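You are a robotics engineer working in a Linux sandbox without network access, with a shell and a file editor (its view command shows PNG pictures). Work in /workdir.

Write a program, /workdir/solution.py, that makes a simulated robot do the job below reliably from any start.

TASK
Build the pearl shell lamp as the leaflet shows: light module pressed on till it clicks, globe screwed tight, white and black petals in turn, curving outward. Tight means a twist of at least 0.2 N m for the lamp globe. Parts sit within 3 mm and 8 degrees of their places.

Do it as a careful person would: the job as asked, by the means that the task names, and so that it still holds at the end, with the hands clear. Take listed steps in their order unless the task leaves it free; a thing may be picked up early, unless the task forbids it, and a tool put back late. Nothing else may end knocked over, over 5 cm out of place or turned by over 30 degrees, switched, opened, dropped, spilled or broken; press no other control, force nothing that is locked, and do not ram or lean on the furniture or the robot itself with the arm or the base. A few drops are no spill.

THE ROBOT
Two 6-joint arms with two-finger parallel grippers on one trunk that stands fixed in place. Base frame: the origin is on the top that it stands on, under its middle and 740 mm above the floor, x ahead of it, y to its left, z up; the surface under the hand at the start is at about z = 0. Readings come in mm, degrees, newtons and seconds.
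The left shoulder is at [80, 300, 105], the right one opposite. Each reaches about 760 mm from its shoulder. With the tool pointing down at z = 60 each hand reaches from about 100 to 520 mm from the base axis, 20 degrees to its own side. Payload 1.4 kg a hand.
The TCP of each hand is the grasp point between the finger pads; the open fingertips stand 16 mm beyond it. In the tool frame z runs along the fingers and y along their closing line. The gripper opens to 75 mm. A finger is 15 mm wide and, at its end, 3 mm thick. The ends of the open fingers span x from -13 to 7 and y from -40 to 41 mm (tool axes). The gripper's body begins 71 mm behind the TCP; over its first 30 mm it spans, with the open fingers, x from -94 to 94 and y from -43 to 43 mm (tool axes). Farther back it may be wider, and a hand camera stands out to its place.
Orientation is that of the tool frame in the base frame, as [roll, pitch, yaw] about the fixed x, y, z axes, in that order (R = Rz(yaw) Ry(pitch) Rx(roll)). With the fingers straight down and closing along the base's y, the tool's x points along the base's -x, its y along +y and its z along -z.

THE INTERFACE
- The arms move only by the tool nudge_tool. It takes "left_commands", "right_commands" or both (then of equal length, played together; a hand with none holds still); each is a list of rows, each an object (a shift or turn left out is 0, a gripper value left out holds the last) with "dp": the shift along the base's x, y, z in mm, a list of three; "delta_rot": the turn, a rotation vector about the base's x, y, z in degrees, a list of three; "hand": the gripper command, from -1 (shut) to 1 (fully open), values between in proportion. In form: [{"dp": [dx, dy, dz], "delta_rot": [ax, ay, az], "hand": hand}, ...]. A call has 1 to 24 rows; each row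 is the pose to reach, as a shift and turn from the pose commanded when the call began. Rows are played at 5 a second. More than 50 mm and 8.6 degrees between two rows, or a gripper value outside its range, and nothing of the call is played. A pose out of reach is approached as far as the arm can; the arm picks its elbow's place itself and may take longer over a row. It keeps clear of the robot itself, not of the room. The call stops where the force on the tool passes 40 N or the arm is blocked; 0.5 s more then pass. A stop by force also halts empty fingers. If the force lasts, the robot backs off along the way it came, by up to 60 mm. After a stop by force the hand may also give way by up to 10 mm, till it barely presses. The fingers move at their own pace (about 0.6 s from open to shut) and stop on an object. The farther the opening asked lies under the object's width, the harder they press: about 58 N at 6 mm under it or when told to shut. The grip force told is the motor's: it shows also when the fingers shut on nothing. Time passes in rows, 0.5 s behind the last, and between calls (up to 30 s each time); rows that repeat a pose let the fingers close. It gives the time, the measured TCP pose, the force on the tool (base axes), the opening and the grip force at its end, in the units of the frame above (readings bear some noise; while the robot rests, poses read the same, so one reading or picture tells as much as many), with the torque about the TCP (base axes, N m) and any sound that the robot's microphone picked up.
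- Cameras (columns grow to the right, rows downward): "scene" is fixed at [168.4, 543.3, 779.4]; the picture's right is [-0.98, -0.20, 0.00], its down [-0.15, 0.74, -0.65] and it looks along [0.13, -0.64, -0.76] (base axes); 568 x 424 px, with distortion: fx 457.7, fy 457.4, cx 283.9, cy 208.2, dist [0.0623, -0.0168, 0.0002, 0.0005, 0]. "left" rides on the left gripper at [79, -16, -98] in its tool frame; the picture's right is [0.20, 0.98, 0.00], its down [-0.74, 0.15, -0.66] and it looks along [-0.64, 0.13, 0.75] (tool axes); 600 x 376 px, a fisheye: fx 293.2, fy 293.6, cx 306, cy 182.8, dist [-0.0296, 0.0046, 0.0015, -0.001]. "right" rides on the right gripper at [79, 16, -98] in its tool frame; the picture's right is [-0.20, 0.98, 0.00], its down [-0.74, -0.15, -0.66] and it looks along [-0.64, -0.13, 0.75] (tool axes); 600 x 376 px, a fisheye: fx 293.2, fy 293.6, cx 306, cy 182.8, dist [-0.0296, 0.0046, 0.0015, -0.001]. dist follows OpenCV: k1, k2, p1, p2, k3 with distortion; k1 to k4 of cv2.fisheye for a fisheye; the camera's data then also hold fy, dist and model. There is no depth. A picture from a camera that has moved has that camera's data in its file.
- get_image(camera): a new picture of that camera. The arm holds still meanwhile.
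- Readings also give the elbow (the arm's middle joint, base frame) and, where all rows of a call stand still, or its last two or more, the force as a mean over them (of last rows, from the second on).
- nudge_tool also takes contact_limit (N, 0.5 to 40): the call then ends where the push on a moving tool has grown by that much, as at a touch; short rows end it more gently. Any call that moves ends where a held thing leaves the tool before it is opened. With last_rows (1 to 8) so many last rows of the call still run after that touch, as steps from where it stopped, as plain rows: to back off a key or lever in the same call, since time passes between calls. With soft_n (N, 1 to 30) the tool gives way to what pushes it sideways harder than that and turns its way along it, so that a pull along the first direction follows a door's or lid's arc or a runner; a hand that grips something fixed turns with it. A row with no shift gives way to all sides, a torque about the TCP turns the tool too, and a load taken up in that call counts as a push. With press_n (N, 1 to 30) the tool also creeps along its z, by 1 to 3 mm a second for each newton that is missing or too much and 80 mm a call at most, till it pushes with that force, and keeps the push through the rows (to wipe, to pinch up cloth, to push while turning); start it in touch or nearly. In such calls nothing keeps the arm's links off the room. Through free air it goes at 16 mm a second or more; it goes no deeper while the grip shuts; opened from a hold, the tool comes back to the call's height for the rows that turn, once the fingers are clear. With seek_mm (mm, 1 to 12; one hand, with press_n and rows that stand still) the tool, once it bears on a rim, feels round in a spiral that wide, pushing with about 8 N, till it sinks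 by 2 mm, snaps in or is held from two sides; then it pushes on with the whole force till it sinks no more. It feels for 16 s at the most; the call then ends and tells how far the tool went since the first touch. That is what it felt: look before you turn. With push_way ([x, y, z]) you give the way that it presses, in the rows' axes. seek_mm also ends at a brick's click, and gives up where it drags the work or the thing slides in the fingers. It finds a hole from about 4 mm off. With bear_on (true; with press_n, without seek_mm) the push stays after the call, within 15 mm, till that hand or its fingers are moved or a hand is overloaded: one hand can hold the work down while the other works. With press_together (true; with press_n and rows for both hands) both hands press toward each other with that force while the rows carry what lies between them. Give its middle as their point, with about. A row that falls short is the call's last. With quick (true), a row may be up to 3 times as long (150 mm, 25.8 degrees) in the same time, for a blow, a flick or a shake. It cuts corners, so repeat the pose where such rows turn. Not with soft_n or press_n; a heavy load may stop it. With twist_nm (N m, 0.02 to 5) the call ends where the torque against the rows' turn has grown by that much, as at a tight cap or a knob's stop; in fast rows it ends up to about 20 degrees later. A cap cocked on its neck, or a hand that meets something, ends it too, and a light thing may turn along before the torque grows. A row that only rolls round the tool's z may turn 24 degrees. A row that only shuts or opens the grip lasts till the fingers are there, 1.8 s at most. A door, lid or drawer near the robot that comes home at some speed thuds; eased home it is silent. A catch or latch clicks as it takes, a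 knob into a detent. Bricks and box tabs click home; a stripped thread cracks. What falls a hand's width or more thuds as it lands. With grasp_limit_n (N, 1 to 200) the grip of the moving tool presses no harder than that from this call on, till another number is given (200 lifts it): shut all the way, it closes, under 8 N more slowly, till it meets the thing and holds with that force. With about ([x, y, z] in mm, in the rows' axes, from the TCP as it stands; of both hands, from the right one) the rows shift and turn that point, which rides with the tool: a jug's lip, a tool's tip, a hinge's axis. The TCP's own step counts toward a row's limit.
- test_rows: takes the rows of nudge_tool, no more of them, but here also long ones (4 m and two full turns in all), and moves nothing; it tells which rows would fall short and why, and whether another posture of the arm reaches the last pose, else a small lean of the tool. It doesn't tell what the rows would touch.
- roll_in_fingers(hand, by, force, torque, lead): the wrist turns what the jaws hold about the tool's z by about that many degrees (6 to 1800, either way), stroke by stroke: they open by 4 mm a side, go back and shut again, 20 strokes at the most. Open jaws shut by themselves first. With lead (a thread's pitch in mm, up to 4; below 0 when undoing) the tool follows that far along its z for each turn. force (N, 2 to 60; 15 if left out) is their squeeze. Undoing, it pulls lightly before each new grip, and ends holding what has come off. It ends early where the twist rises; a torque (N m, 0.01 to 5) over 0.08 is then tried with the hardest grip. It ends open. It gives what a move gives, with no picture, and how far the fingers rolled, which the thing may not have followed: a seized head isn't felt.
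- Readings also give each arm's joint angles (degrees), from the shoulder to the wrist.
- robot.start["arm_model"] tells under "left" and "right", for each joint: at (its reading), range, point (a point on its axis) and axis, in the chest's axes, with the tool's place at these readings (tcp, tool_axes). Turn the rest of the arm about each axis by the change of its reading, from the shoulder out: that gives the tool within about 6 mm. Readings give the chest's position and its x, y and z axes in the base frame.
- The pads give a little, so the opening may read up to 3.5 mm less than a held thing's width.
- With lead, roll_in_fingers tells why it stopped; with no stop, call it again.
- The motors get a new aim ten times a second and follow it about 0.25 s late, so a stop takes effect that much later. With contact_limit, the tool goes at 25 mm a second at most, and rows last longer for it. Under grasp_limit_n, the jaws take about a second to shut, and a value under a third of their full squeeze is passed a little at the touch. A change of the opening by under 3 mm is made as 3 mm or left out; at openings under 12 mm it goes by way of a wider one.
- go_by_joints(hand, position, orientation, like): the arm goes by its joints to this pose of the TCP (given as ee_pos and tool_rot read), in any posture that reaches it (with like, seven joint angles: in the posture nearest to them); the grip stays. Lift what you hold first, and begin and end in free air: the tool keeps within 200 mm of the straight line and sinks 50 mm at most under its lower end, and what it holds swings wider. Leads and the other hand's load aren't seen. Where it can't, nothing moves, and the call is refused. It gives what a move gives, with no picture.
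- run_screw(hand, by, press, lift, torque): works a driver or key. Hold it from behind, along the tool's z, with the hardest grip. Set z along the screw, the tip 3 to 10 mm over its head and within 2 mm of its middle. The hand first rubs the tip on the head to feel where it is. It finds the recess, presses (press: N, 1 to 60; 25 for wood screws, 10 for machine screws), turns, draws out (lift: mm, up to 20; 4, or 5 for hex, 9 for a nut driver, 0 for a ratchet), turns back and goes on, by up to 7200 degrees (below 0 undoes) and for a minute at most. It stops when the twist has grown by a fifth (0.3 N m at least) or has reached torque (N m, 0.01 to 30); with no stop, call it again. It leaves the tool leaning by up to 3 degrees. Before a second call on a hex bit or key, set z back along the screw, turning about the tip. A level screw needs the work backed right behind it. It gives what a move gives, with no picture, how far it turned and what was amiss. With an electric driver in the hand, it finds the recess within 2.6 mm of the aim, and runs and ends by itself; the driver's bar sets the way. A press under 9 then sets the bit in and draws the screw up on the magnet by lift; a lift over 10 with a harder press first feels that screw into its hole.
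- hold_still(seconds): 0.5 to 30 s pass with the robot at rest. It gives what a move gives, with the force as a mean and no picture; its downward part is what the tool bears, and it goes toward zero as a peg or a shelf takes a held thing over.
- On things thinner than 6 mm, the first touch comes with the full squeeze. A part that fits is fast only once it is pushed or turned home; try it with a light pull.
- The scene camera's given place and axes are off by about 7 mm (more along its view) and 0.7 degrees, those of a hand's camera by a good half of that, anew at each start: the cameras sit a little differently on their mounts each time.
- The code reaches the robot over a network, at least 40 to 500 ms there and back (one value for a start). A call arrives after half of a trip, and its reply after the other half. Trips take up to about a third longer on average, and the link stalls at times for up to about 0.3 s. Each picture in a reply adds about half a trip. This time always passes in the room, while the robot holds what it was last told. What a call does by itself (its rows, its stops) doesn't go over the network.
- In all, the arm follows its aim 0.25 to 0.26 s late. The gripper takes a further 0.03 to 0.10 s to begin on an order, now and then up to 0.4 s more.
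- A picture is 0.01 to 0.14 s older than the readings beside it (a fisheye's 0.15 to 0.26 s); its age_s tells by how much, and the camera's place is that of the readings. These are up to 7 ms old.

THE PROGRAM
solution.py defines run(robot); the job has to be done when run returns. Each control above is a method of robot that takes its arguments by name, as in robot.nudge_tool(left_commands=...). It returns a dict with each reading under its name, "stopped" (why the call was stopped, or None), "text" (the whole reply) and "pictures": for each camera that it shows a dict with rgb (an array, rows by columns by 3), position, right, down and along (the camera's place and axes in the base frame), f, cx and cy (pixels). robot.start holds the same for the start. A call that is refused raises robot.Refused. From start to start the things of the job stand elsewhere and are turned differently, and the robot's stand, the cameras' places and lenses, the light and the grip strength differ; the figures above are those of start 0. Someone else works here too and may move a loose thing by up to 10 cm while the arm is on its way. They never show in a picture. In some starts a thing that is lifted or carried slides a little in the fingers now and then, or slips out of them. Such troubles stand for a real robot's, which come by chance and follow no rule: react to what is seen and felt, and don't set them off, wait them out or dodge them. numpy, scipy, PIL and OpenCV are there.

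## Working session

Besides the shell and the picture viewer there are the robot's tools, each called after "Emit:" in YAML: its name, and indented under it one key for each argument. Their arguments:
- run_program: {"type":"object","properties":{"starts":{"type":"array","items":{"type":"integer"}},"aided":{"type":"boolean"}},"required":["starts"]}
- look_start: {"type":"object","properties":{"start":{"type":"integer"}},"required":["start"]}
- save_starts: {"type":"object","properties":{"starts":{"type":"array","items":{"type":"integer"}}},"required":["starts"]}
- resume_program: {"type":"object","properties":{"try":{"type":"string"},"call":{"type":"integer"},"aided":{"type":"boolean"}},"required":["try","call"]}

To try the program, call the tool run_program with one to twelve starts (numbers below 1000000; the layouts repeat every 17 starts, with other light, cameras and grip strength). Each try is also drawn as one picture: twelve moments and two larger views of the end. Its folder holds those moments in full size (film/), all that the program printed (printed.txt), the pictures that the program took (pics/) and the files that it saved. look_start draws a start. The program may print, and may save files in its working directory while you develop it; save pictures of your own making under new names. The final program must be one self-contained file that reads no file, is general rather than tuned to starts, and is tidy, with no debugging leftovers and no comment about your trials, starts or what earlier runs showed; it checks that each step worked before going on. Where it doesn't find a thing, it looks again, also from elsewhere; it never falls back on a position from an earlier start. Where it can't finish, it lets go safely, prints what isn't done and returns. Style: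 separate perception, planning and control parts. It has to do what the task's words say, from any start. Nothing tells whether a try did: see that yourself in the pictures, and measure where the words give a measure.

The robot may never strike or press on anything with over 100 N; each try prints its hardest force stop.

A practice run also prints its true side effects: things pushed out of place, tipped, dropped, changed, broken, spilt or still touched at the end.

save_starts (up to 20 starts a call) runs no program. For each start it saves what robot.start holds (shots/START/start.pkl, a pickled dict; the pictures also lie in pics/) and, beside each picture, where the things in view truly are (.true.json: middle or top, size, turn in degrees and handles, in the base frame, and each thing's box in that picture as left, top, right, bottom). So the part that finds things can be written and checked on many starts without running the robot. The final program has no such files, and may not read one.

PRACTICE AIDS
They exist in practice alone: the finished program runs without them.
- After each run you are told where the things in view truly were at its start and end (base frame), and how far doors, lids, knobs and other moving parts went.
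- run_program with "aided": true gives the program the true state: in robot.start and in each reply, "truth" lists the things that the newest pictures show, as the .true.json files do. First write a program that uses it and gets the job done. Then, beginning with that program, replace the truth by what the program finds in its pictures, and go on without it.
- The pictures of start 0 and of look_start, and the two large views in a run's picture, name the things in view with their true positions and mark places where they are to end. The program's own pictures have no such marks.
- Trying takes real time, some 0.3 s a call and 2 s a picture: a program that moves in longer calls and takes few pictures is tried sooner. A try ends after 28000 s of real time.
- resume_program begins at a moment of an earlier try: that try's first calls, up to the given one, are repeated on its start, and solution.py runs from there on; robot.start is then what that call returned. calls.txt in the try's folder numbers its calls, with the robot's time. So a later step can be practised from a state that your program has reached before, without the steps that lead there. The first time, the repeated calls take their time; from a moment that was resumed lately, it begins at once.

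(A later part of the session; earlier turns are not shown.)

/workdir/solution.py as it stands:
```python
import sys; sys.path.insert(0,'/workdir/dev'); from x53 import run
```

```bash
cd /workdir; cat src/25_world.py
```

```text
# ---- the things on the table ----

WANTED = {"base": 1, "rack": 2, "globe": 1, "battery": 1, "module": 1, "white petal": 3, "black petal": 3}
BLOBS = {  # material, the height at which it shows, and the least and the most area there
    "rack": (WOOD, 15, 2500, 25000), "globe": (CREAM, 29, 1300, 12000), "battery": (BLUE, 22, 350, 5000),
    "module": (WHITE, 24, 300, 2500), "white petal": (PEARL, 10, 600, 9000), "black petal": (TEAL, 10, 500, 9000)}
PETAL_RESTS = [  # hollow side up, hollow side down, and leaning on something with the tip or the tab
    shift(z=14) @ turn("x", 109), shift(z=2.5) @ turn("x", 74) @ turn("z", 180),
    shift(z=2.5) @ turn("x", 90), shift(z=22) @ turn("x", 119), shift(z=2.5) @ turn("x", 62) @ turn("z", 180)]


def is_petal(kind):
    return kind.endswith("petal")


def resting_poses(kind):
    """The poses, about the origin, in which a part rests steadily on the table."""
    if is_petal(kind):
        return [shift(0, 50) @ rest for rest in PETAL_RESTS[:2]]
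    shape = SHAPES[kind]
    lying = shift(-shape.middle[2], 0, shape.points[:, 0].max()) @ turn("y", 90)
    return [np.eye(4), lying] + [shift(z=2 * shape.middle[2]) @ turn("x", 180)] * (kind != "globe")


def in_work_area(points):
    x, y = points[..., 0], points[..., 1]
    return (x > 0) & (x < 640) & (abs(y) < 630)


@dataclass(eq=False)
class Thing:
    kind: str
    pose: np.ndarray
    sightings: list = field(default_factory=list)
    seat: np.ndarray = None  # once it is part of the lamp, its pose in the frame of the lamp's base

    def __post_init__(self):
        self.rest = self.pose

    @property
    def shape(self):
        return SHAPES[self.kind]

    @property
    def middle(self):
        return apply(self.pose, self.shape.middle)

    @property
    def evidence(self):
        """How strongly the pictures speak for this thing; one in which it is missing speaks against it."""
        return sum(s.seen * (s.match - 0.5) * 2 for s in self.sightings)

    def doubt(self, sideways, heading_spread, height=0.0, tilt=0.0, pivot=None):
        """The covariance of the pose of this thing, given in level axes about its middle."""
        turns = 0.1 if self.kind in ("battery", "module", "globe") and abs(self.pose[2, 2]) > 0.9 else heading_spread
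        spreads = [sideways, sideways, max(height, 0.1), max(tilt, 0.1), max(tilt, 0.1), turns]
        return covariance(spreads, inv(self.pose) @ shift(*(self.middle if pivot is None else pivot)))

    def resting(self):
        """The pose in which the thing would rest, and the inverse covariance of its own about that.

        A petal may lean on something at any angle, but mostly touches the table somewhere.
        """
        if not is_petal(self.kind):
            return self.rest, inv(self.doubt(100, 60, 0.2, 0.1))
        points = apply(self.pose, self.shape.points)
        lowest = points[points[:, 2].argmin()]
        if lowest[2] > 6:
            return self.rest, inv(self.doubt(100, 60, 8, 15))
        return shift(z=-lowest[2]) @ self.pose, inv(self.doubt(100, 60, 0.7, 8, lowest))

    def settle(self):
        """Moves the pose to where the sightings agree best."""
        sightings = [s for s in self.sightings if s.good]
        places = [s.arm.tool(s.joints) @ s.arm.mount @ s.pose for s in sightings]
        for width in (1e3, 8, 4, 4) if sightings else ():
            rest, information = self.resting()
            slope = information @ unscrew(inv(self.pose) @ rest)
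            for sighting, error in zip(sightings, unscrew(inv(places) @ self.pose)):
                miss = sighting.offset - sighting.weights @ error
                weighted = sighting.weights.T / (1 + miss @ miss / width ** 2)
                information, slope = information + weighted @ sighting.weights, slope + weighted @ miss
            self.pose = self.pose @ screw(np.linalg.solve(information, slope))


@dataclass(eq=False)
class Load:
    """A part in a hand: the fingers' gap on it, its pose in the tool's frame, and that pose's covariance."""

    kind: str
    width: float
    pose: np.ndarray
    doubt: np.ndarray = field(default_factory=lambda: np.zeros((6, 6)))

    def fills(self, gap):
        return self.width - 3 < gap < self.width + 5

    def slack(self, size):
        """The covariance of a slide and a swing between the pads."""
        return covariance(size * np.array([1, 0.2, 1, 0.4, 1.5, 0.4]), inv(self.pose) @ shift(z=8))

    def best_fit(self, view, camera, search, others, wobble):
        """The part as a picture from this pose in the tool's frame shows it, even if it has swung or slid."""
        fits = []
        for swing, drop in ((0, 0), (10, 0), (-10, 0), (0, 6), (22, 0), (-22, 0), (38, 0), (-38, 0)):
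            guess = inv(camera) @ shift(z=8 + drop) @ turn("y", swing) @ shift(z=-8) @ self.pose
            fits.append(sight(view, SHAPES[self.kind], guess, search, others, wobble))
            if fits[0].quality > 0.7:
                break
        return max(fits, key=lambda fit: fit.quality + (0.35 if fit.good else 0.1) * (fit is fits[0]))

    def take_in(self, fit, camera, blur):
        miss = fit.offset - fit.weights @ unscrew(inv(camera @ fit.pose) @ self.pose)
        for size in (0.2, 1.5, 8):
            doubt = self.doubt + self.slack(size)
            spread = inv(fit.weights @ (doubt + blur) @ fit.weights.T + np.eye(6))
            if miss @ spread @ miss < 20:
                break
        gain = doubt @ fit.weights.T @ spread
        self.pose, self.doubt = self.pose @ screw(gain @ miss), doubt - gain @ fit.weights @ doubt

    def refine(self, view, camera, others=(), wobble=(0.3, 0.1)):
        """Corrects the pose by a picture taken from this pose in the tool's frame; tells whether the part was seen."""
        search = self.doubt + self.slack(1.5) + covariance(np.repeat(wobble, 3), inv(self.pose) @ camera)
        fit = self.best_fit(view, camera, search, others, wobble)
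        if fit.good:
            self.take_in(fit, camera, 0)
        return fit.good

    def follow(self, view, camera, others):
        """The same for a picture from the other hand, which tells little of the part's distance."""
        fit = self.best_fit(view, camera, self.doubt + self.slack(0.7), others, (0.2, 0.05))
        seen = fit.seen * fit.match > 0.15
        if seen:
            depth = 0.3 * np.r_[(inv(self.pose) @ camera)[:3, 3], 0, 0, 0]
            self.take_in(fit, camera, np.outer(depth, depth))
        return seen

    def swing_like(self, other):
        """Takes on another estimate's turn about the pads."""
        pads = np.array([0, 0, 8.0])
        self.pose = shift(*pads) @ make_pose(np.zeros(3), other.pose[:3, :3]) @ shift(*-apply(inv(self.pose), pads))


class Fingers:
    """The ends of both fingers, as one shape in the tool's frame."""

    def __init__(self, gap):
        self.shapes = finger_shapes(gap)
        self.points, self.middle = self.shapes[0].points[4:], np.zeros(3)

    def outline(self, eye):
        points, *rest = map(np.concatenate, zip(*(shape.outline(eye) for shape in self.shapes)))
        return [values[points[:, 2] > -36] for values in (points, *rest)]


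def slot_of(seat):
    return round(heading(seat[:2, 3]) / 60) % 6


def levelled(pose):
    return shift(*pose[:2, 3]) @ turn("z", heading(pose[:, 0]))


def nearest_turn(pose, like):
    """Of the six poses in which the base looks the same, the one nearest to another."""
    return pose @ turn("z", 60 * round(wrapped(heading(like[:, 0]) - heading(pose[:, 0])) / 60))


def hexagon_pose(view):
    """The base's pose from its ring of slots in one picture, or None."""
    marks = view.on_plane(view.slots[0], BASE_TOP)
    marks = marks[in_work_area(marks)]
    ring = apply(turn("z", np.arange(6) * 60.0), [[SLOT_RING, 0, BASE_TOP]])[:, 0]
    best, fewest = None, 2
    for one, other in itertools.permutations(marks, 2):
        if abs(norm(other - one) - SLOT_RING) < 12:
            pose = shift(*(one + other) / 2) @ turn("z", heading(other - one) - 120) @ shift(*-(ring[0] + ring[1]) / 2)
            misses = norm(apply(pose, ring)[:, None] - marks, axis=2).min(1)
            count = np.sum(np.maximum(1 - (misses / 20) ** 2, 0))
            if count > fewest + 0.3:
                best, fewest = pose, count - 0.3
    return best


def blob_guesses(view, kind, chances, tumbled):
    """For each patch of a thing's colour in a picture, the poses in which the thing might lie there."""
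    material, height, least, most = BLOBS[kind]
    chance = chances[..., material] + {PEARL: chances[..., WHITE], WHITE: chances[..., BRASS]}.get(material, 0)
    mask = ((cv2.blur(chance, (3, 3)) > 0.5) & (view.free > 0)).astype(np.uint8)
    count, labels, boxes, _ = cv2.connectedComponentsWithStats(cv2.morphologyEx(mask, cv2.MORPH_OPEN, np.ones((3, 3))))
    eye = view.pose[:3, 3]
    for label in np.flatnonzero((boxes[:, 4] > 60) & (boxes[:, 4] < 40000) & (np.arange(count) > 0)):
        points = view.on_plane(view.camera.grid[labels == label], height)
        areas = norm(points - eye, axis=1) ** 3 / (eye[2] - height) / view.camera.focal.prod()
        centre = np.average(points, 0, areas)
        if not (least < areas.sum() < most and in_work_area(centre)) or norm(centre - eye) > 3 * eye[2]:
            continue
        if material == WHITE and chances[labels == label][:, WHITE].mean() < 0.3:
            continue
        along = np.linalg.eigh(np.cov(points[:, :2].T, aweights=areas))[1][:, 1]
        frame = shift(*centre[:2]) @ turn("z", heading(along))
        low, high = np.percentile(apply(inv(frame), points)[:, 0], [0.5, 99.5])
        if kind == "rack":
            poses = [frame @ shift(x) for x in (low + 110, high - 110)]
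        elif is_petal(kind):
            poses = [frame @ turn("z", a) @ shift(0, 56) @ rest for a in (90, -90) for rest in PETAL_RESTS]
        else:
            upright, lying, *upside_down = resting_poses(kind)
            rolled = [turn("z", a) @ shift(-5 * (kind == "globe")) @ lying for a in range(0, 360, 30)]
            rests = rolled + [upright, *upside_down] if tumbled else rolled if kind == "globe" else [upright]
            poses = list(frame @ np.array(rests))
        yield areas.sum() / norm(centre - eye), centre, poses


class World:
    """The arms' calibration and the things that have been found."""

    def __init__(self, start):
        self.arms = {side: ArmModel(side, start) for side in SIDES}
        self.things = []
        self.loads = dict.fromkeys(SIDES)
        self.mounts = []
        self.fallen = set()  # the kinds of part that may have tumbled
        self.mishaps = {side: np.zeros((0, 6)) for side in SIDES}  # the postures in which steps have failed
        self.barred = {side: np.zeros((0, 6)) for side in SIDES}  # and those that an arm could not pass

    def all(self, kind):
        return [thing for thing in self.things if thing.kind == kind]

    def loose(self, kind):
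        return [thing for thing in self.all(kind) if thing.seat is None]

    @property
    def base(self):
        return self.all("base")[0]

    @property
    def fitted(self):
        return [thing for thing in self.things if thing.seat is not None]

    @property
    def open_slots(self):
        taken = [slot_of(thing.seat) for thing in self.fitted if is_petal(thing.kind)]
        return [slot for slot in range(6) if slot not in taken]

    def move_lamp(self, pose):
        self.base.pose = levelled(pose)
        for thing in self.fitted:
            thing.pose = self.base.pose @ thing.seat

    def sight_lamp(self, view):
        """The lamp's pose by one picture, or None. It bears the arm's errors there, and so holds for moves nearby."""
        for slack in (3, 8):
            sighting = self.sight(view, self.base, self.base.doubt(slack, slack / 2, 2.0, 1.0))
            if sighting.marks >= 2 or sighting.match * sighting.seen > 0.2 and sighting.match > 0.65:
                return view.pose @ sighting.pose
        return None

    def find_lamp(self, view):
        """Follows the lamp to where a picture shows it; tells whether it does."""
        before, pose = self.base.pose, hexagon_pose(view)
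        if pose is not None:
            self.move_lamp(nearest_turn(pose, before))
        pose = self.sight_lamp(view)
        self.move_lamp(before if pose is None else pose)
        return pose is not None

    def sight_fitted(self, view, thing):
        """The pose of a fitted part in the frame of its seat, or None if the picture doesn't show it."""
        lamp = self.sight_lamp(view)
        if lamp is None:
            return None
        kept, thing.pose = thing.pose, lamp @ thing.seat
        sighting = self.sight(view, thing, thing.doubt(1.5, 2, 3, 2.5))
        seat, thing.pose = thing.pose, kept
        return inv(seat) @ view.pose @ sighting.pose if sighting.good else None

    @property
    def free_ahead(self):
        """Up to where the table is free of the leaflet: at least as far as the parts lie."""
        return max([LEAFLET_FOOT] + [apply(t.pose, t.shape.points)[:, 0].max() + 15 for t in self.things])

    def missing(self):
        kinds = [thing.kind for thing in [*self.things, *self.loads.values()] if thing]
        return [kind for kind, count in WANTED.items() if kinds.count(kind) < count]

    def sight(self, view, thing, doubt, **options):
        """Fits a thing in a picture, minding what stands before it."""
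        camera = inv(view.pose)
        middle = apply(camera, thing.middle)
        load = self.loads[view.arm.side]
        others = [(SHAPES[load.kind], inv(view.arm.mount) @ load.pose)] if load else []
        for other in self.things:
            place = apply(camera, other.middle)
            apart = np.radians(angle_between(place, middle))
            if other is not thing and apart < other.shape.radius / norm(place) + thing.shape.radius / norm(middle):
                others.append((other.shape, camera @ other.pose))
        return sight(view, thing.shape, camera @ thing.pose, doubt, others, **options)

    def locate(self, thing, views, slack, wobble=(0.4, 0.12), most=99):
        """Fits a thing in the nearest pictures that show it, and sets its pose from them."""
        ranked = []
        for view in views:
            pose = view.pose
            shown = view.shows(apply(inv(pose) @ thing.pose, thing.shape.points[::3])).mean()
            if shown > 0.3 and norm(thing.middle - pose[:3, 3]) < min(700, 3.5 * pose[2, 3]):
                ranked.append((norm(thing.middle - pose[:3, 3]) / shown, len(ranked), view))
        tilt = 1.5 * slack if is_petal(thing.kind) else 0.2 * slack
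        doubt = thing.doubt(slack, 1.5 * slack if thing.kind != "rack" else 0.6 * slack, 0.5 * slack, tilt)
        thing.sightings = [self.sight(view, thing, doubt, wobble=wobble) for *_, view in sorted(ranked)[:most]]
        thing.settle()

    def find_mount(self, views):
        """Finds where a camera sits from the outline of the fingers before it."""
        arm = views[0].arm
        for spreads in ([4, 0.5], [1.5, 0.4]):
            doubt = covariance(np.repeat(spreads, 3), arm.mount)
            found = [sight(view, Fingers(view.gap), inv(arm.mount), doubt, wobble=(0.3, 0.05)) for view in views]
            self.mounts = [s for s in self.mounts if s.arm is not arm] + [s for s in found if s.good]
            self.calibrate()

    def calibrate(self):
        """Adjusts both arms' models and the things' poses together, so that all sightings agree."""
        things = [thing for thing in self.things if any(s.good for s in thing.sightings)]
        arms, size = list(self.arms.values()), len(ArmModel.SPREAD)
        pairs = [(k, s) for k, thing in enumerate(things) for s in thing.sightings if s.good]
        owners, sightings = zip(*pairs + [(-1, s) for s in self.mounts]) if pairs or self.mounts else ((), ())
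        if not sightings:
            return
        owners, joints = np.array(owners), np.array([s.joints for s in sightings])
        undo, weights = inv([s.pose for s in sightings]), np.array([s.weights for s in sightings])
        offsets, first = np.array([s.offset for s in sightings]), np.array([s.arm is arms[0] for s in sightings])
        starts = np.array([thing.pose for thing in things] + [np.eye(4)])
        rests, holds = zip(*[thing.resting() for thing in things], (np.eye(4), np.eye(6)))
        rests, holds = inv(rests), np.linalg.cholesky(holds).swapaxes(1, 2)

        def misfit(values):
            poses = starts @ screw(values[2 * size:].reshape(-1, 6))
            relative = np.zeros((len(sightings), 4, 4))
            for arm, own, chosen in zip(arms, values[:2 * size].reshape(2, size), (first, ~first)):
                arm.values = own
                in_tool = inv(arm.tool(joints[chosen])) @ poses[owners[chosen]]
                in_tool[owners[chosen] < 0] = np.eye(4)
                relative[chosen] = inv(arm.mount) @ in_tool
            misses = (weights @ unscrew(undo @ relative)[..., None])[..., 0] - offsets
            misses /= (1 + np.sum(misses ** 2, 1, keepdims=True) / 16) ** 0.35
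            priors = [(arm.values - arm.EXPECTED) / arm.SPREAD for arm in arms]
            return np.concatenate([misses.ravel(), (holds @ unscrew(rests @ poses)[..., None]).ravel(), *priors])

        values = np.concatenate([arm.values for arm in arms] + [np.zeros(6 * len(starts))])
        values = least_squares(misfit, values, x_scale="jac", ftol=1e-3, max_nfev=15).x
        misfit(values)
        for thing, step in zip(things, values[2 * size:].reshape(-1, 6)):
            thing.pose = thing.pose @ screw(step)

    def find_base(self, views):
        """Finds the base by its slots, even while the arms are not yet calibrated."""
        found = []
        for view in views:
            pose = hexagon_pose(view)
            if pose is not None:
                guess = Thing("base", pose)
                fit = sight(view, guess.shape, inv(view.pose) @ pose, guess.doubt(8, 4, 15, 4))
                if fit.marks >= 3 and fit.match > 0.5:
                    found.append((fit.marks + fit.match, view.pose @ fit.pose, view))
        if found:
            best = max(found, key=lambda find: find[0])[1]
            base = Thing("base", levelled(best))
            self.things.append(base)
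            for _, pose, view in found:
                expected = inv(view.pose) @ nearest_turn(pose, best)
                base.sightings.append(sight(view, base.shape, expected, base.doubt(2, 1, 2, 1)))

    def find(self, kinds, views, wobble=(0.4, 0.12), since=0):
        """Looks for missing things in the pictures from one on; a find has to fit in all that show its place."""
        patches = {kind: [] for kind in kinds}
        for view in views[since:]:
            chances = beliefs(view.colours(view.rgb))
            for kind in kinds:
                patches[kind] += [(*guess, view) for guess in blob_guesses(view, kind, chances, kind in self.fallen)]
        for kind in kinds:
            found = []
            for _, centre, poses, view in sorted(patches[kind], key=lambda patch: -patch[0]):
                sure = self.all(kind) + [thing for thing in found if thing.evidence > 1.5]
                if not any(self.covers(thing, centre) for thing in sure):
                    found += self.best_guess(kind, poses, view, views, wobble)
            for thing in sorted(found, key=lambda thing: -thing.evidence):
                if kind in self.missing() and not any(self.same(thing, other) for other in self.things):
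                    self.things.append(thing)

    @staticmethod
    def covers(thing, point):
        along = apply(inv(thing.pose), point)
        return abs(along[0]) < 110 and abs(along[1]) < 25 if thing.kind == "rack" else (
            norm((point - thing.middle)[:2]) < 22)

    @staticmethod
    def same(thing, other):
        return norm(thing.middle - other.middle) < 18 or thing.kind == other.kind == "rack" and (
            World.covers(thing, other.middle))

    def best_guess(self, kind, poses, view, views, wobble):
        guesses = [Thing(kind, pose) for pose in poses]
        guesses.sort(key=lambda guess: -likeness(view, guess))
        for guess in guesses[:4]:
            self.locate(guess, [view], 6, wobble)
        guesses = [guess for guess in guesses[:4] if guess.evidence > 0]
        for guess in guesses:
            for slack in (6, 3):
                self.locate(guess, views, slack, wobble, most=4)
        return sorted((guess for guess in guesses if guess.evidence > 0.4), key=lambda guess: -guess.evidence)[:1]


def likeness(view, thing):
    """How well the colours in a picture suit a thing in its present pose, each material counting alike."""
    pose, shape = inv(view.pose) @ thing.pose, thing.shape
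    faces = shape.facing(inv(pose)[:3, 3]) & (shape.materials != TABLE)
    if not faces.any():
        return 0.0
    materials = shape.materials[faces]
    colours = view.colours(sample(view.rgb, view.camera.project(apply(pose, shape.centres[faces]))[None])[0])
    chances = beliefs(colours, materials)[np.arange(len(materials)), materials]
    return sum(chances[materials == material].mean() for material in set(materials))
```

```bash
cd /workdir; cat src/30_room.py; cat dev/wrap.py
```

```text
# ======================================================================================
# PLANNING: free space, paths, grasps and the way of each part to the lamp
# ======================================================================================

OPEN = 75.0
PARKED = np.array([-45.0, -30, 97, 70, 90, 0])
JOINT_WEIGHTS = np.array([1.5, 1.3, 1.0, 0.9, 0.9, 0.7])
FAR = 30.0  # clearances beyond this are not told apart
LEAFLET_FOOT, LEAFLET_LEAN = 470.0, 0.73  # the leaflet stands behind the parts and leans back

# Bodies are lists of balls: x, y, z, radius.
ARM_BALLS = [
    np.array([(0, 0, z, 38) for z in (60, 110, 160, 210)] + [(0, 0, 264, 48)]),
    np.array([(x, 0, 60, 38) for x in (20, 70, 120, 170, 210)]),
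    np.array([(0, 0, 0, 44), (37, 0, 0, 40)]),
    np.array([(0, 0, 0, 40)])]
BERTH = np.outer([20] * 5 + [48, 48, 42], [0, 0, 0, 1])  # the robot keeps the other arm so far from the lower links
PALM_BALLS = np.array([(x, y, -82, 22) for x in (-76, -45, -14) for y in (-27, 0, 27)]
                      + [(-44, 0, z, 33) for z in (-110, -135)] + [(25, 0, -106, 18), (52, 0, -104, 20)])
BODY_BALLS = np.array(  # the arms' mounts and the mast, with the margin that the robot keeps from them
    [(57, (300 + y) * side, 35, 48) for side in (1, -1) for y in (-68, -34, 0, 34, 68)]
    + [(68, 300, 100, 63), (68, -300, 100, 63), (-2, 0, 42, 60)]
    + [(-4, 0, z, 50) for z in range(70, 700, 35)], float)


@lru_cache(maxsize=64)
def hand_balls(side, gap):
    balls = []
    for z in (14.5, 10, 5, 0, -6, -13, -21, -30, -41, -54):
        back, front, *edges = (np.interp(z, FINGER_SECTIONS[:, 0], column) for column in FINGER_SECTIONS.T[1:])
        size = (edges[2] - edges[1]) / 2
        for x in np.linspace(back + size * 0.6, front - size * 0.8, int((front - back) / (2 * size + 1)) + 2):
            inner, outer = (np.interp(x, (back, front), pair) for pair in (edges[:2], edges[:1:-1]))
            radius = max((outer - inner) / 2, 0.7 * size)
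            balls += [(x, way * (gap / 2 + inner + radius), z, radius) for way in (1, -1)]
    return np.r_[balls, PALM_BALLS, [(*ArmModel.MOUNT * [1, SIDES[side], 1], 16)]]


@lru_cache(maxsize=None)
def part_balls(kind):
    points = thinned(SHAPES[kind].skin, 12.0)
    return np.c_[points, np.full(len(points), 3.0)]


def placed(pose, balls):
    points = apply(pose, balls[:, :3])
    return np.concatenate([points, np.broadcast_to(balls[:, 3:], points.shape[:-1] + (1,))], -1)


def gap_between(balls, others):
    """The least gap between each of several bodies and one other body."""
    flat = balls.reshape(-1, 4)
    gaps = (cdist(flat[:, :3], others[:, :3]) - others[:, 3]).min(1) - flat[:, 3]
    return gaps.reshape(balls.shape[:-1]).min(-1)


@dataclass
class Posture:
    """An arm's joints, the gap of its fingers, and the balls of what it holds, in the tool's frame."""

    joints: np.ndarray
    gap: float = OPEN
    load: np.ndarray = field(default_factory=lambda: np.zeros((0, 4)))


def arm_balls(arm, posture):
    """The balls of the upper arm, of the rest of the arm, and of the hand with its load."""
    *links, tool = arm.links(posture.joints)
    upper, *lower = (placed(link, balls) for link, balls in zip(links, ARM_BALLS))
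    return upper, np.concatenate(lower, -2), placed(tool, np.r_[hand_balls(arm.side, round(posture.gap)), posture.load])


class Room:
    """The free space of one arm among the things and beside the other arm."""

    def __init__(self, world, side, things, other=None):
        self.world, self.side, self.arm = world, side, world.arms[side]
        self.cloud = cKDTree(np.concatenate([[0 * UP]] + [apply(thing.pose, thing.shape.skin) for thing in things]))
        self.height = self.cloud.maxes[2]
        upper, lower, hand = arm_balls(world.arms[other_side(side)], other or Posture(PARKED))
        self.other = np.concatenate([upper, lower, hand], -2).reshape(-1, 4)
        self.bodies = np.r_[BODY_BALLS, np.concatenate([upper, lower + BERTH, hand], -2).reshape(-1, 4)]
        self.wall = world.free_ahead

    def clearance(self, joints, gap, load=None):
        """How far the arm keeps from everything, for each row of joint angles."""
        posture = Posture(joints, gap) if load is None else Posture(joints, gap, load)
        upper, lower, hand = arm_balls(self.arm, posture)
        balls = np.concatenate([lower, hand], 1)
        x, _, z, radius = np.moveaxis(balls, -1, 0)
        gaps = np.minimum(z - radius + 3 * (radius < 3), FAR)
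        gaps = np.minimum(gaps, np.where(z - radius < 290, (self.wall - x + LEAFLET_LEAN * z) * 0.8 - radius, FAR))
        for chosen, size in ((radius < 8, 8), (radius >= 8, 45)):
            chosen &= z - radius < self.height + FAR
            near = self.cloud.query(balls[chosen][:, :3], distance_upper_bound=FAR + size)[0]
            gaps[chosen] = np.minimum(gaps[chosen], near - radius[chosen])
        near = (cdist(self.bodies[:, :3], balls[:, [0, 5, 7, 8, -1], :3].reshape(-1, 3)).min(1) < 330)
        gaps = np.minimum(gaps.min(1), gap_between(balls, self.bodies[near]) if near.any() else FAR)
        own = norm(hand[:, :, None, :3] - upper[:, None, :, :3], axis=-1) - hand[:, :, None, 3] - upper[:, None, :, 3]
        barred = cdist(joints, self.world.barred[self.side]).min(1, initial=FAR)
        berth = gap_between(np.concatenate([upper, lower + BERTH], 1), self.other)
        return np.min([gaps, own.min((1, 2)), barred, berth], 0)

    def wariness(self, joints):
        """A cost for each row of joint angles that grows with the steps that have failed near it."""
        return 2 * np.nan_to_num(np.exp(-(cdist(joints, self.world.mishaps[self.side]) / 15) ** 2)).sum(1)

    def costs(self, stations, least=0.0):
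        """The cost of each candidate that has to pass all stations, each of tool poses and a gap.

        It rises steeply before the joints' limits, the stretched arm and the least clearance.
        """
        joints = [self.arm.joints_for(tools) for tools, _ in stations]
        margin = np.min([joint_margin(q) for q in joints], 0)
        elbow = np.nan_to_num(np.min([q[:, 2] for q in joints], 0))
        room = np.where((margin > 1.5) & (elbow > 21), FAR, -np.inf)
        for q, (_, gaps) in zip(joints, stations):
            gaps = np.broadcast_to(gaps, room.shape)
            for gap in np.unique(gaps):
                chosen = (gaps == gap) & (room > least)
                if chosen.any():
                    room[chosen] = np.minimum(room[chosen], self.clearance(q[chosen], gap))
        cost = (np.interp(margin, (1.5, 4, 8, 16, 40), (12, 3, 1, 0.5, 0.2))
                + np.interp(room - least, (0, 2, 3, 5, 10, 30), (16, 6, 3, 1.5, 0.7, 0.2))
                + np.interp(elbow, (21, 28, 40, 55), (12, 3, 1, 0))
                + np.max([self.wariness(q) for q in joints], 0))
        return np.where(room > least, cost, np.inf)

    def path(self, start, goal, gap, load=None):
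        """Joint angles to pass on the way from start to goal, or None."""
        ends = np.array([start, goal])
        tools = self.arm.tool(ends)
        nodes = [ends, self.arm.joints_for(tools @ shift(z=-50))]
        nodes += [self.arm.joints_for(shift(z=rise) @ tools) for rise in (40, 90, 160)]
        for posture in ([-25, 95, 70, 90], [-10, 70, 75, 90], [-50, 110, 60, 90]):
            nodes.append(np.c_[ends[:, 0], [posture] * 2, ends[:, 5]])
        random = np.random.default_rng(0)
        for extra in (0, 40, 150):
            nodes.append(start + random.random((extra, 1)) * (goal - start) + random.normal(0, 25, (extra, 6)))
            points = np.concatenate(nodes)
            points = np.r_[ends, points[2:][joint_margin(points[2:]) > 3]]
            room = self.clearance(points, gap, load)
            usable = (room > 8) | (np.arange(len(points)) < 2)
            way = self.shortest_way(points[usable], room[usable], gap, load)
            if way is not None:
                return way
        return None

    def shortest_way(self, points, room, gap, load):
        queue, reached = [(0.0, 0.0, 0, [])], set()
        lengths = cdist(points * JOINT_WEIGHTS, points * JOINT_WEIGHTS) + 5
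        for _ in range(600):
            if not queue:
                break
            _, length, node, way = heapq.heappop(queue)
            if node in reached or way and not self.passable(points[[way[-1], node]], room[[way[-1], node]], gap, load):
                continue
            if node == 1:
                return points[way[1:] + [1]]
            reached.add(node)
            for onward in set(range(len(points))) - reached:
                total = length + lengths[node, onward]
                heapq.heappush(queue, (total + lengths[onward, 1] * (onward != 1), total, onward, way + [node]))
        return None

    def passable(self, ends, room, gap, load):
        """Whether a straight move of the joints keeps well clear; less is asked close to tight ends."""
        travel = 7 * norm((ends[1] - ends[0]) * JOINT_WEIGHTS)
        share = np.linspace(0, 1, int(travel / 20) + 3)[1:-1]
        needed = np.minimum(room[0] - 1 + share * travel / 25, room[1] - 1 + (1 - share) * travel / 25)
        joints = ends[0] + share[:, None] * (ends[1] - ends[0])
        return all((self.clearance(joints[k::3], gap, load) > np.minimum(needed[k::3], 20)).all()
                   for k in (1, 0, 2) if len(share) > k)


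def other_side(side):
    return "right" if side == "left" else "left"


def nearer_first(point):
    return sorted(SIDES, key=lambda side: -SIDES[side] * point[1])
"""dev harness: traces the job, stores checkpoints and views; solution.py = 'from wrap import *'"""
import sys,pickle,time,contextlib,traceback,os,re,glob,copy,json
sys.path.insert(0,'/workdir/dev')
import lamp
from lamp import *
NAME={'lamp base':'base','lamp battery':'battery','light module':'module','lamp globe':'globe','white shell petal':'white petal','black shell petal':'black petal'}
class Log:
    def __init__(s,robot,n=0): s.r=robot; s.start=robot.start; s.Refused=robot.Refused; s.n=n; s.log=[]; s.t=0; s.last=robot.start; s.pic=0; s.truth=robot.start.get('truth',[])
    def __getattr__(s,name):
        f=getattr(s.r,name)
        def g(**k):
            r=f(**k); s.n+=1; s.t=r.get('time_s',s.t); s.truth=r.get('truth') or s.truth
            lite={a:b for a,b in r.items() if a not in('pictures',)}
            if name=='get_image':
                s.pic+=1; p=r['pictures'][k['camera']]; lite['pic']={a:b for a,b in p.items() if a!='rgb'}; os.makedirs('v',exist_ok=True); cv2.imwrite(f'v/{s.n}.png',p['rgb'][...,::-1]); s.lastpic=s.n
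            else: s.last=r
            if r.get('heard'): print(f'   [{s.n}] heard',r['heard'])
            s.log.append((s.n,name,k,lite)); return r
        return g
R=None; EV=[]
def f1(x): return np.array2string(np.asarray(x,float),precision=1,suppress_small=True,max_line_width=200).replace('  ',' ').replace('  ',' ')
def near(kind,p):
    T=[t for t in R.truth if NAME.get(t['name'])==kind]
    if not T: return None
    t=min(T,key=lambda t:norm(np.array(t['centre'])-p)); return t
def cen(kind,pose): return apply(pose,[0,13.5,49] if is_petal(kind) else [0,0,{'base':31,'battery':20,'module':12,'globe':39}[kind]])
def tr(kind,pose):
    c=cen(kind,pose); t=near(kind,c)
    return '' if t is None else f"truth {t['centre']} tilt {t['tilt']} err {f1(c-t['centre'])} dtilt {angle_between(pose[:3,2],UP)-t['tilt']:.1f}"
def hook(owner,name,after=None,before=None):
    f=getattr(owner,name)
    def g(*a,**k):
        c=before(*a,**k) if before else None
        r=f(*a,**k)
        if after: after(r,c,*a,**k)
        return r
    setattr(owner,name,g)
def say(*a): print(f'[{R.n} {R.t:.0f}s]',*a,flush=True)
def strip(job):
    j=copy.copy(job); j.__dict__.pop("stages",None); j.hands={h:copy.copy(x) for h,x in job.hands.items()}
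    for x in j.hands.values(): x.robot=None
    return j
Camera.__getstate__=lambda s:{**s.__dict__,'grid':None,'field':None}
def _set(s,d): s.__dict__.update(d); s.grid=s.rays(np.stack(np.meshgrid(np.arange(600),np.arange(376)),-1)).astype(np.float32); s.field=((s.grid[...,2]>.56)&(np.arange(376)<290)[:,None]).astype(np.uint8)*255
Camera.__setstate__=_set
LAST=[]
def install():
    def ck(job,action):
        os.makedirs('ck',exist_ok=True); pickle.dump(strip(job),open(f'ck/{R.n}.pkl','wb'))
        if R.n>LIMIT[0] or STOP[0](job): raise SystemExit
    hook(Job,'advance',before=ck)
    def exc(j):
        if not isinstance(sys.exc_info()[1],Trouble): print('BUG',traceback.format_exc()[-900:])
    hook(Job,'recover',before=exc)
    hook(Job,'survey',after=lambda r,c,j:say('survey: base',f1(j.world.base.pose[:2,3]),'missing',j.world.missing()))
    hook(Job,'search',before=lambda j,k:say('search',k,f1(j.last_seen)),after=lambda r,c,j,k:say('  found',f1(j.world.things[-1].middle),'ev %.2f'%j.world.things[-1].evidence,tr(k,j.world.things[-1].pose)))
    hook(lamp,'base_turn',after=lambda r,c,w:say('base turn',r,'yaw %.1f'%heading(w.base.pose[:,0])))
    hook(Job,'pick',before=lambda j,t,s:say('PICK',t.kind,s.side,f'cost {s.cost:.1f} w {s.grasp.width} open {s.grasp.opening} gc {s.grasp.cost:.1f} at',f1(t.middle),'down',f1(angle_between(s.tool[:3,2],-UP))))
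    hook(Job,'hand_over',before=lambda j,h,s:say('PASS',f'cost {s.cost:.1f}',f1(s.pose[:3,3])))
    hook(Job,'lay',before=lambda j,s:say('LAY',s.side,f'cost {s.cost:.1f}',f1(s.pose[:3,3])))
    hook(Job,'fit',before=lambda j,s:say('FIT',s.side,f'cost {s.cost:.1f}',f1(s.pose[:3,3]),'down',f1(angle_between(s.tool[:3,2],-UP))))
    hook(Job,'press_module',before=lambda j:say('PRESS'),after=lambda r,c,j:say('  clicked',j.clicked))
    hook(Job,'screw_globe',before=lambda j:say('SCREW'),after=lambda r,c,j:say('  tight',j.tight))
    hook(Job,'take',before=lambda j,h,k,g,p:say('  take',tr(k,p)),after=lambda r,c,j,h,k,g,p:say('  gap',h.gap,'slip',f1(unscrew(r.pose@g.tool))))
    hook(World,'sight_lamp',after=lambda r,c,w,v:say('  lamp',r is not None,'slots',LAST[-1].marks,'seen %.2f m %.2f'%(LAST[-1].seen,LAST[-1].match),tr('base',r) if r is not None else ''))
    hook(World,'sight_fitted',after=lambda r,c,w,v,t:say('  fitted',t.kind,r is not None and f1(unscrew(r)),'seen %.2f m %.2f'%(LAST[-1].seen,LAST[-1].match),tr(t.kind,t.pose)))
    hook(lamp,'vantage',after=lambda r,c,room,tool,*a:say('  vantage',f1(difference(r,tool)[:3])) if norm(difference(r,tool))>1 else 0)
    def sg(r,c,view,shape,expected,doubt,others=(),wobble=None):
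        LAST.append(r); del LAST[:-9]
    hook(lamp,'sight',after=sg)
    def rf0(l,view,camera,*a): LAST.clear(); return copy.copy(l)
    def rf(r,c,l,view,camera,others=(),wobble=(.3,.1)):
        b=max(LAST,key=lambda f:f.quality); EV.append(dict(k='load',n=R.lastpic,before=c,after=copy.copy(l),camera=camera,others=others,wobble=wobble,side=view.arm.side,gap=view.gap))
        say('  load','own' if not others else 'other',r,len(LAST),'seen %.2f q %.2f'%(b.seen,b.quality),'step',f1(unscrew(inv(c.pose)@l.pose)),'sd',f1(np.sqrt(np.diag(l.doubt))),tr(l.kind,view.pose@inv(camera)@l.pose))
    hook(Load,'refine',after=rf,before=rf0)
    def ws(r,c,w,view,thing,doubt,**k):
        if R.n>45: EV.append(dict(k='thing',n=getattr(view,'n',0),kind=thing.kind,before=inv(view.pose)@thing.pose,after=r.pose,doubt=doubt,side=view.arm.side,gap=view.gap,seen=r.seen,match=r.match,slots=r.marks))
    hook(World,'sight',after=ws)
    hook(Hand,'picture',after=lambda r,c,h:setattr(r,'n',R.n))
    def ins0(hand,load,mouth,entry,*a):
        P=[]; g=hand.glide
        def gl(*a,**k): g(*a,**k); P.append((inv(mouth)@hand.tool@load.pose)[:3,3])
        hand.glide=gl; return P
    def ins(r,P,hand,*a): del hand.glide; say('  insert',f1(r),' '.join(f1(p) for p in P),R.last[hand.side+'_ft_force'])
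    hook(lamp,'turn_stroke',after=lambda r,c,h,s,f,split=1:say('  stroke',len(s),'tilt %.0f'%angle_between(s[0][:3,2],-UP),f1(r),'twist',[x[3].get(h.side+'_moment') for x in R.log[-4:] if 'twist_nm' in x[2]],[x[3].get('stopped') for x in R.log[-4:] if 'twist_nm' in x[2]]))
    hook(lamp,'insert',after=ins,before=ins0)
    hook(Job,'fit_petal',before=lambda j,s:(say('FITP',s.side,f'cost {s.cost:.1f}',f1(s.pose[:3,3]),'az %.0f'%heading(s.pose[:,1]),'down',f1(angle_between(s.tool[:3,2],-UP))),G.update(step=s,toured=False,mouth=s.pose@shift(z=14),hand=j.hands[s.side])))
    hook(lamp,'watch_posts',after=lambda r,c,*a:G.update(posts=r))
    def fo(r,c,l,view,camera,others):
        b=max(LAST,key=lambda f:f.quality); h=G['hand']; M=inv(G['mouth'])@h.tool; d=(M@camera)[:3,3]
        EV.append(dict(k='load',n=view.n,before=c,after=copy.copy(l),camera=camera,others=others,side=view.arm.side,gap=view.gap,M=M,follow=True,tag=G.get('tag')))
        eye='%.0f/%.0f/%.0f'%(wrapped(heading(d)-90),90-angle_between(d,UP),norm(d)); new=norm(d-G.get('d',0))>5; G['d']=d; i1=lambda x:','.join('%.0f'%v for v in x); d1=lambda x:','.join('%.1f'%v for v in x)
        say('' if r else 'MISS','m%.0f'%(100*b.match),'h%d'%len(LAST) if len(LAST)>1 else '','eye '+eye+' s%.2f'%b.seen if new else '',G.pop('cmd',''),'at',d1((M@l.pose)[:3,3]),'r',i1(unscrew(M@l.pose)[3:]),'st',d1(((M@l.pose)-(M@c.pose))[:3,3]),'Fz %.0f'%R.last[h.side+'_ft_force'][2],'err'+tr(l.kind,h.tool@l.pose).split('err')[-1] if new else '')
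    hook(Load,'follow',after=fo,before=lambda l,*a:(LAST.clear(),copy.copy(l))[1])
    def gl0(h,tool,pace=15.,hold=3,push=None):
        w=G.get('watch')
        if w is not None and h is w.holder: G['cmd']='go '+','.join('%.1f'%v for v in (inv(w.mouth)@tool@w.held.pose)[:3,3])
    hook(Hand,'glide',before=gl0)
    hook(Watch,'raise_by',before=lambda w,h:say('  raise %.1f'%h))
    hook(lamp,'plant',before=lambda h,w,e:G.update(watch=w),after=lambda r,c,*a:(say('  planted',f1(r)),G.pop('watch')))
G={}
LIMIT=[10**9]; STOP=[lambda job:False]
def make(resume=None,limit=10**9,stop=None,prepare=None):
    LIMIT[0]=limit
    if stop: STOP[0]=stop
    def run(robot):
        global R
        R=Log(robot); install(); job=None; t0=time.process_time()
        with open('out.txt','w') as f, contextlib.redirect_stdout(f):
            try:
                if resume:
                    job=pickle.load(open(f'/workdir/runs/{resume[0]}/ck/{resume[1]}.pkl','rb')); R.n=resume[1]
                    for h in job.hands.values(): h.robot=R; h.__dict__.pop('glide',None)
                else: job=Job(R)
                G['job']=job
                if prepare: prepare(job)
                job.run()
            except SystemExit: say('stopped by harness')
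            except BaseException: traceback.print_exc(file=f)
            finally:
                say('END cpu %.0f'%(time.process_time()-t0)); pickle.dump(dict(log=R.log,ev=EV,arms=job.world.arms),open('log.pkl','wb'))
        L=open('out.txt').read().splitlines(); print(sum('Trying' in l for l in L),'troubles;',' | '.join(L[-2:])[-200:])
    return run
def petals_only(job,skip_white=False):
    job.survey(); W=job.world; b=W.base.pose
    for k,z in(('battery',40),('module',62),('globe',44)): W.things.append(Thing(k,b@shift(z=z),seat=shift(z=z)))
    job.heard.append('snap'); job.tight=True; job.base_ready=True
    if skip_white:
        st=job.stages; job.stages=lambda:[s for s in st() if 'white' not in s[0]]
def drops(job,kinds,height=110,tilt=25):
    """provokes one drop for each of these kinds after the pick"""
    todo=list(kinds); f=Job.carry_on
    def g(j,side,load):
        if load.kind not in todo: return f(j,side,load)
        todo.remove(load.kind); h=j.hands[side]
        for t in (tilt,-tilt,0):
            goal=shift(z=height-h.tool[2,3])@h.tool@turn('y',t)
            if joint_margin(h.arm.joints_for(goal))>3: j.reach(side,goal); break
        h.open(OPEN); h.rest(8); h.picture(); t=near(load.kind,h.tool[:3,3]); say('DROP',load.kind,f1(h.tool[:3,3]),t and (t['centre'],t['tilt']))
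        raise Trouble('dropped')
    Job.carry_on=g
```

```bash
cd /workdir; cat dev/pl.py; dev/pl.py 052 fail 2>&1 | cut -c1-330 | head -40 || python3 dev/pl.py 052 fail
```

```text
"""pl.py NNN [fail]: one line per planting attempt"""
import sys,glob,re
for d in sorted(glob.glob(f'/workdir/runs/{sys.argv[1]}*')):
    cur=[]; head=''; eyes=[]; ok=bad=0
    for l in open(d+'/out.txt'):
        if 'FITP' in l: head=re.sub(r'\[(\d+) \d+s\] FITP (.)\w+ cost \S+ \[.*\] az \S+ down (\d+).*',r'\1 \2 dn\3',l.strip()); cur=[]; eyes=[]
        m=re.search(r'eye (\S+)',l)
        if m: eyes.append(m.group(1))
        m=re.search(r' go (\S+) at (\S+) r .*Fz (-?\d+)',l)
        if m and float(m.group(1).split(',')[2])<5: cur.append(m.group(2)+'F'+m.group(3))
        if 'planted' in l:
            dep=float(l.split()[-1]); ok+=dep>10; bad+=dep<=10
            if dep<=10 or len(sys.argv)<3: print(d[-3:],head,' '.join(eyes),'|',' '.join(cur),'=>',dep)
            cur=[]
    print(d[-3:],'ok',ok,'bad',bad)
bash: line 328: dev/pl.py: Permission denied
```

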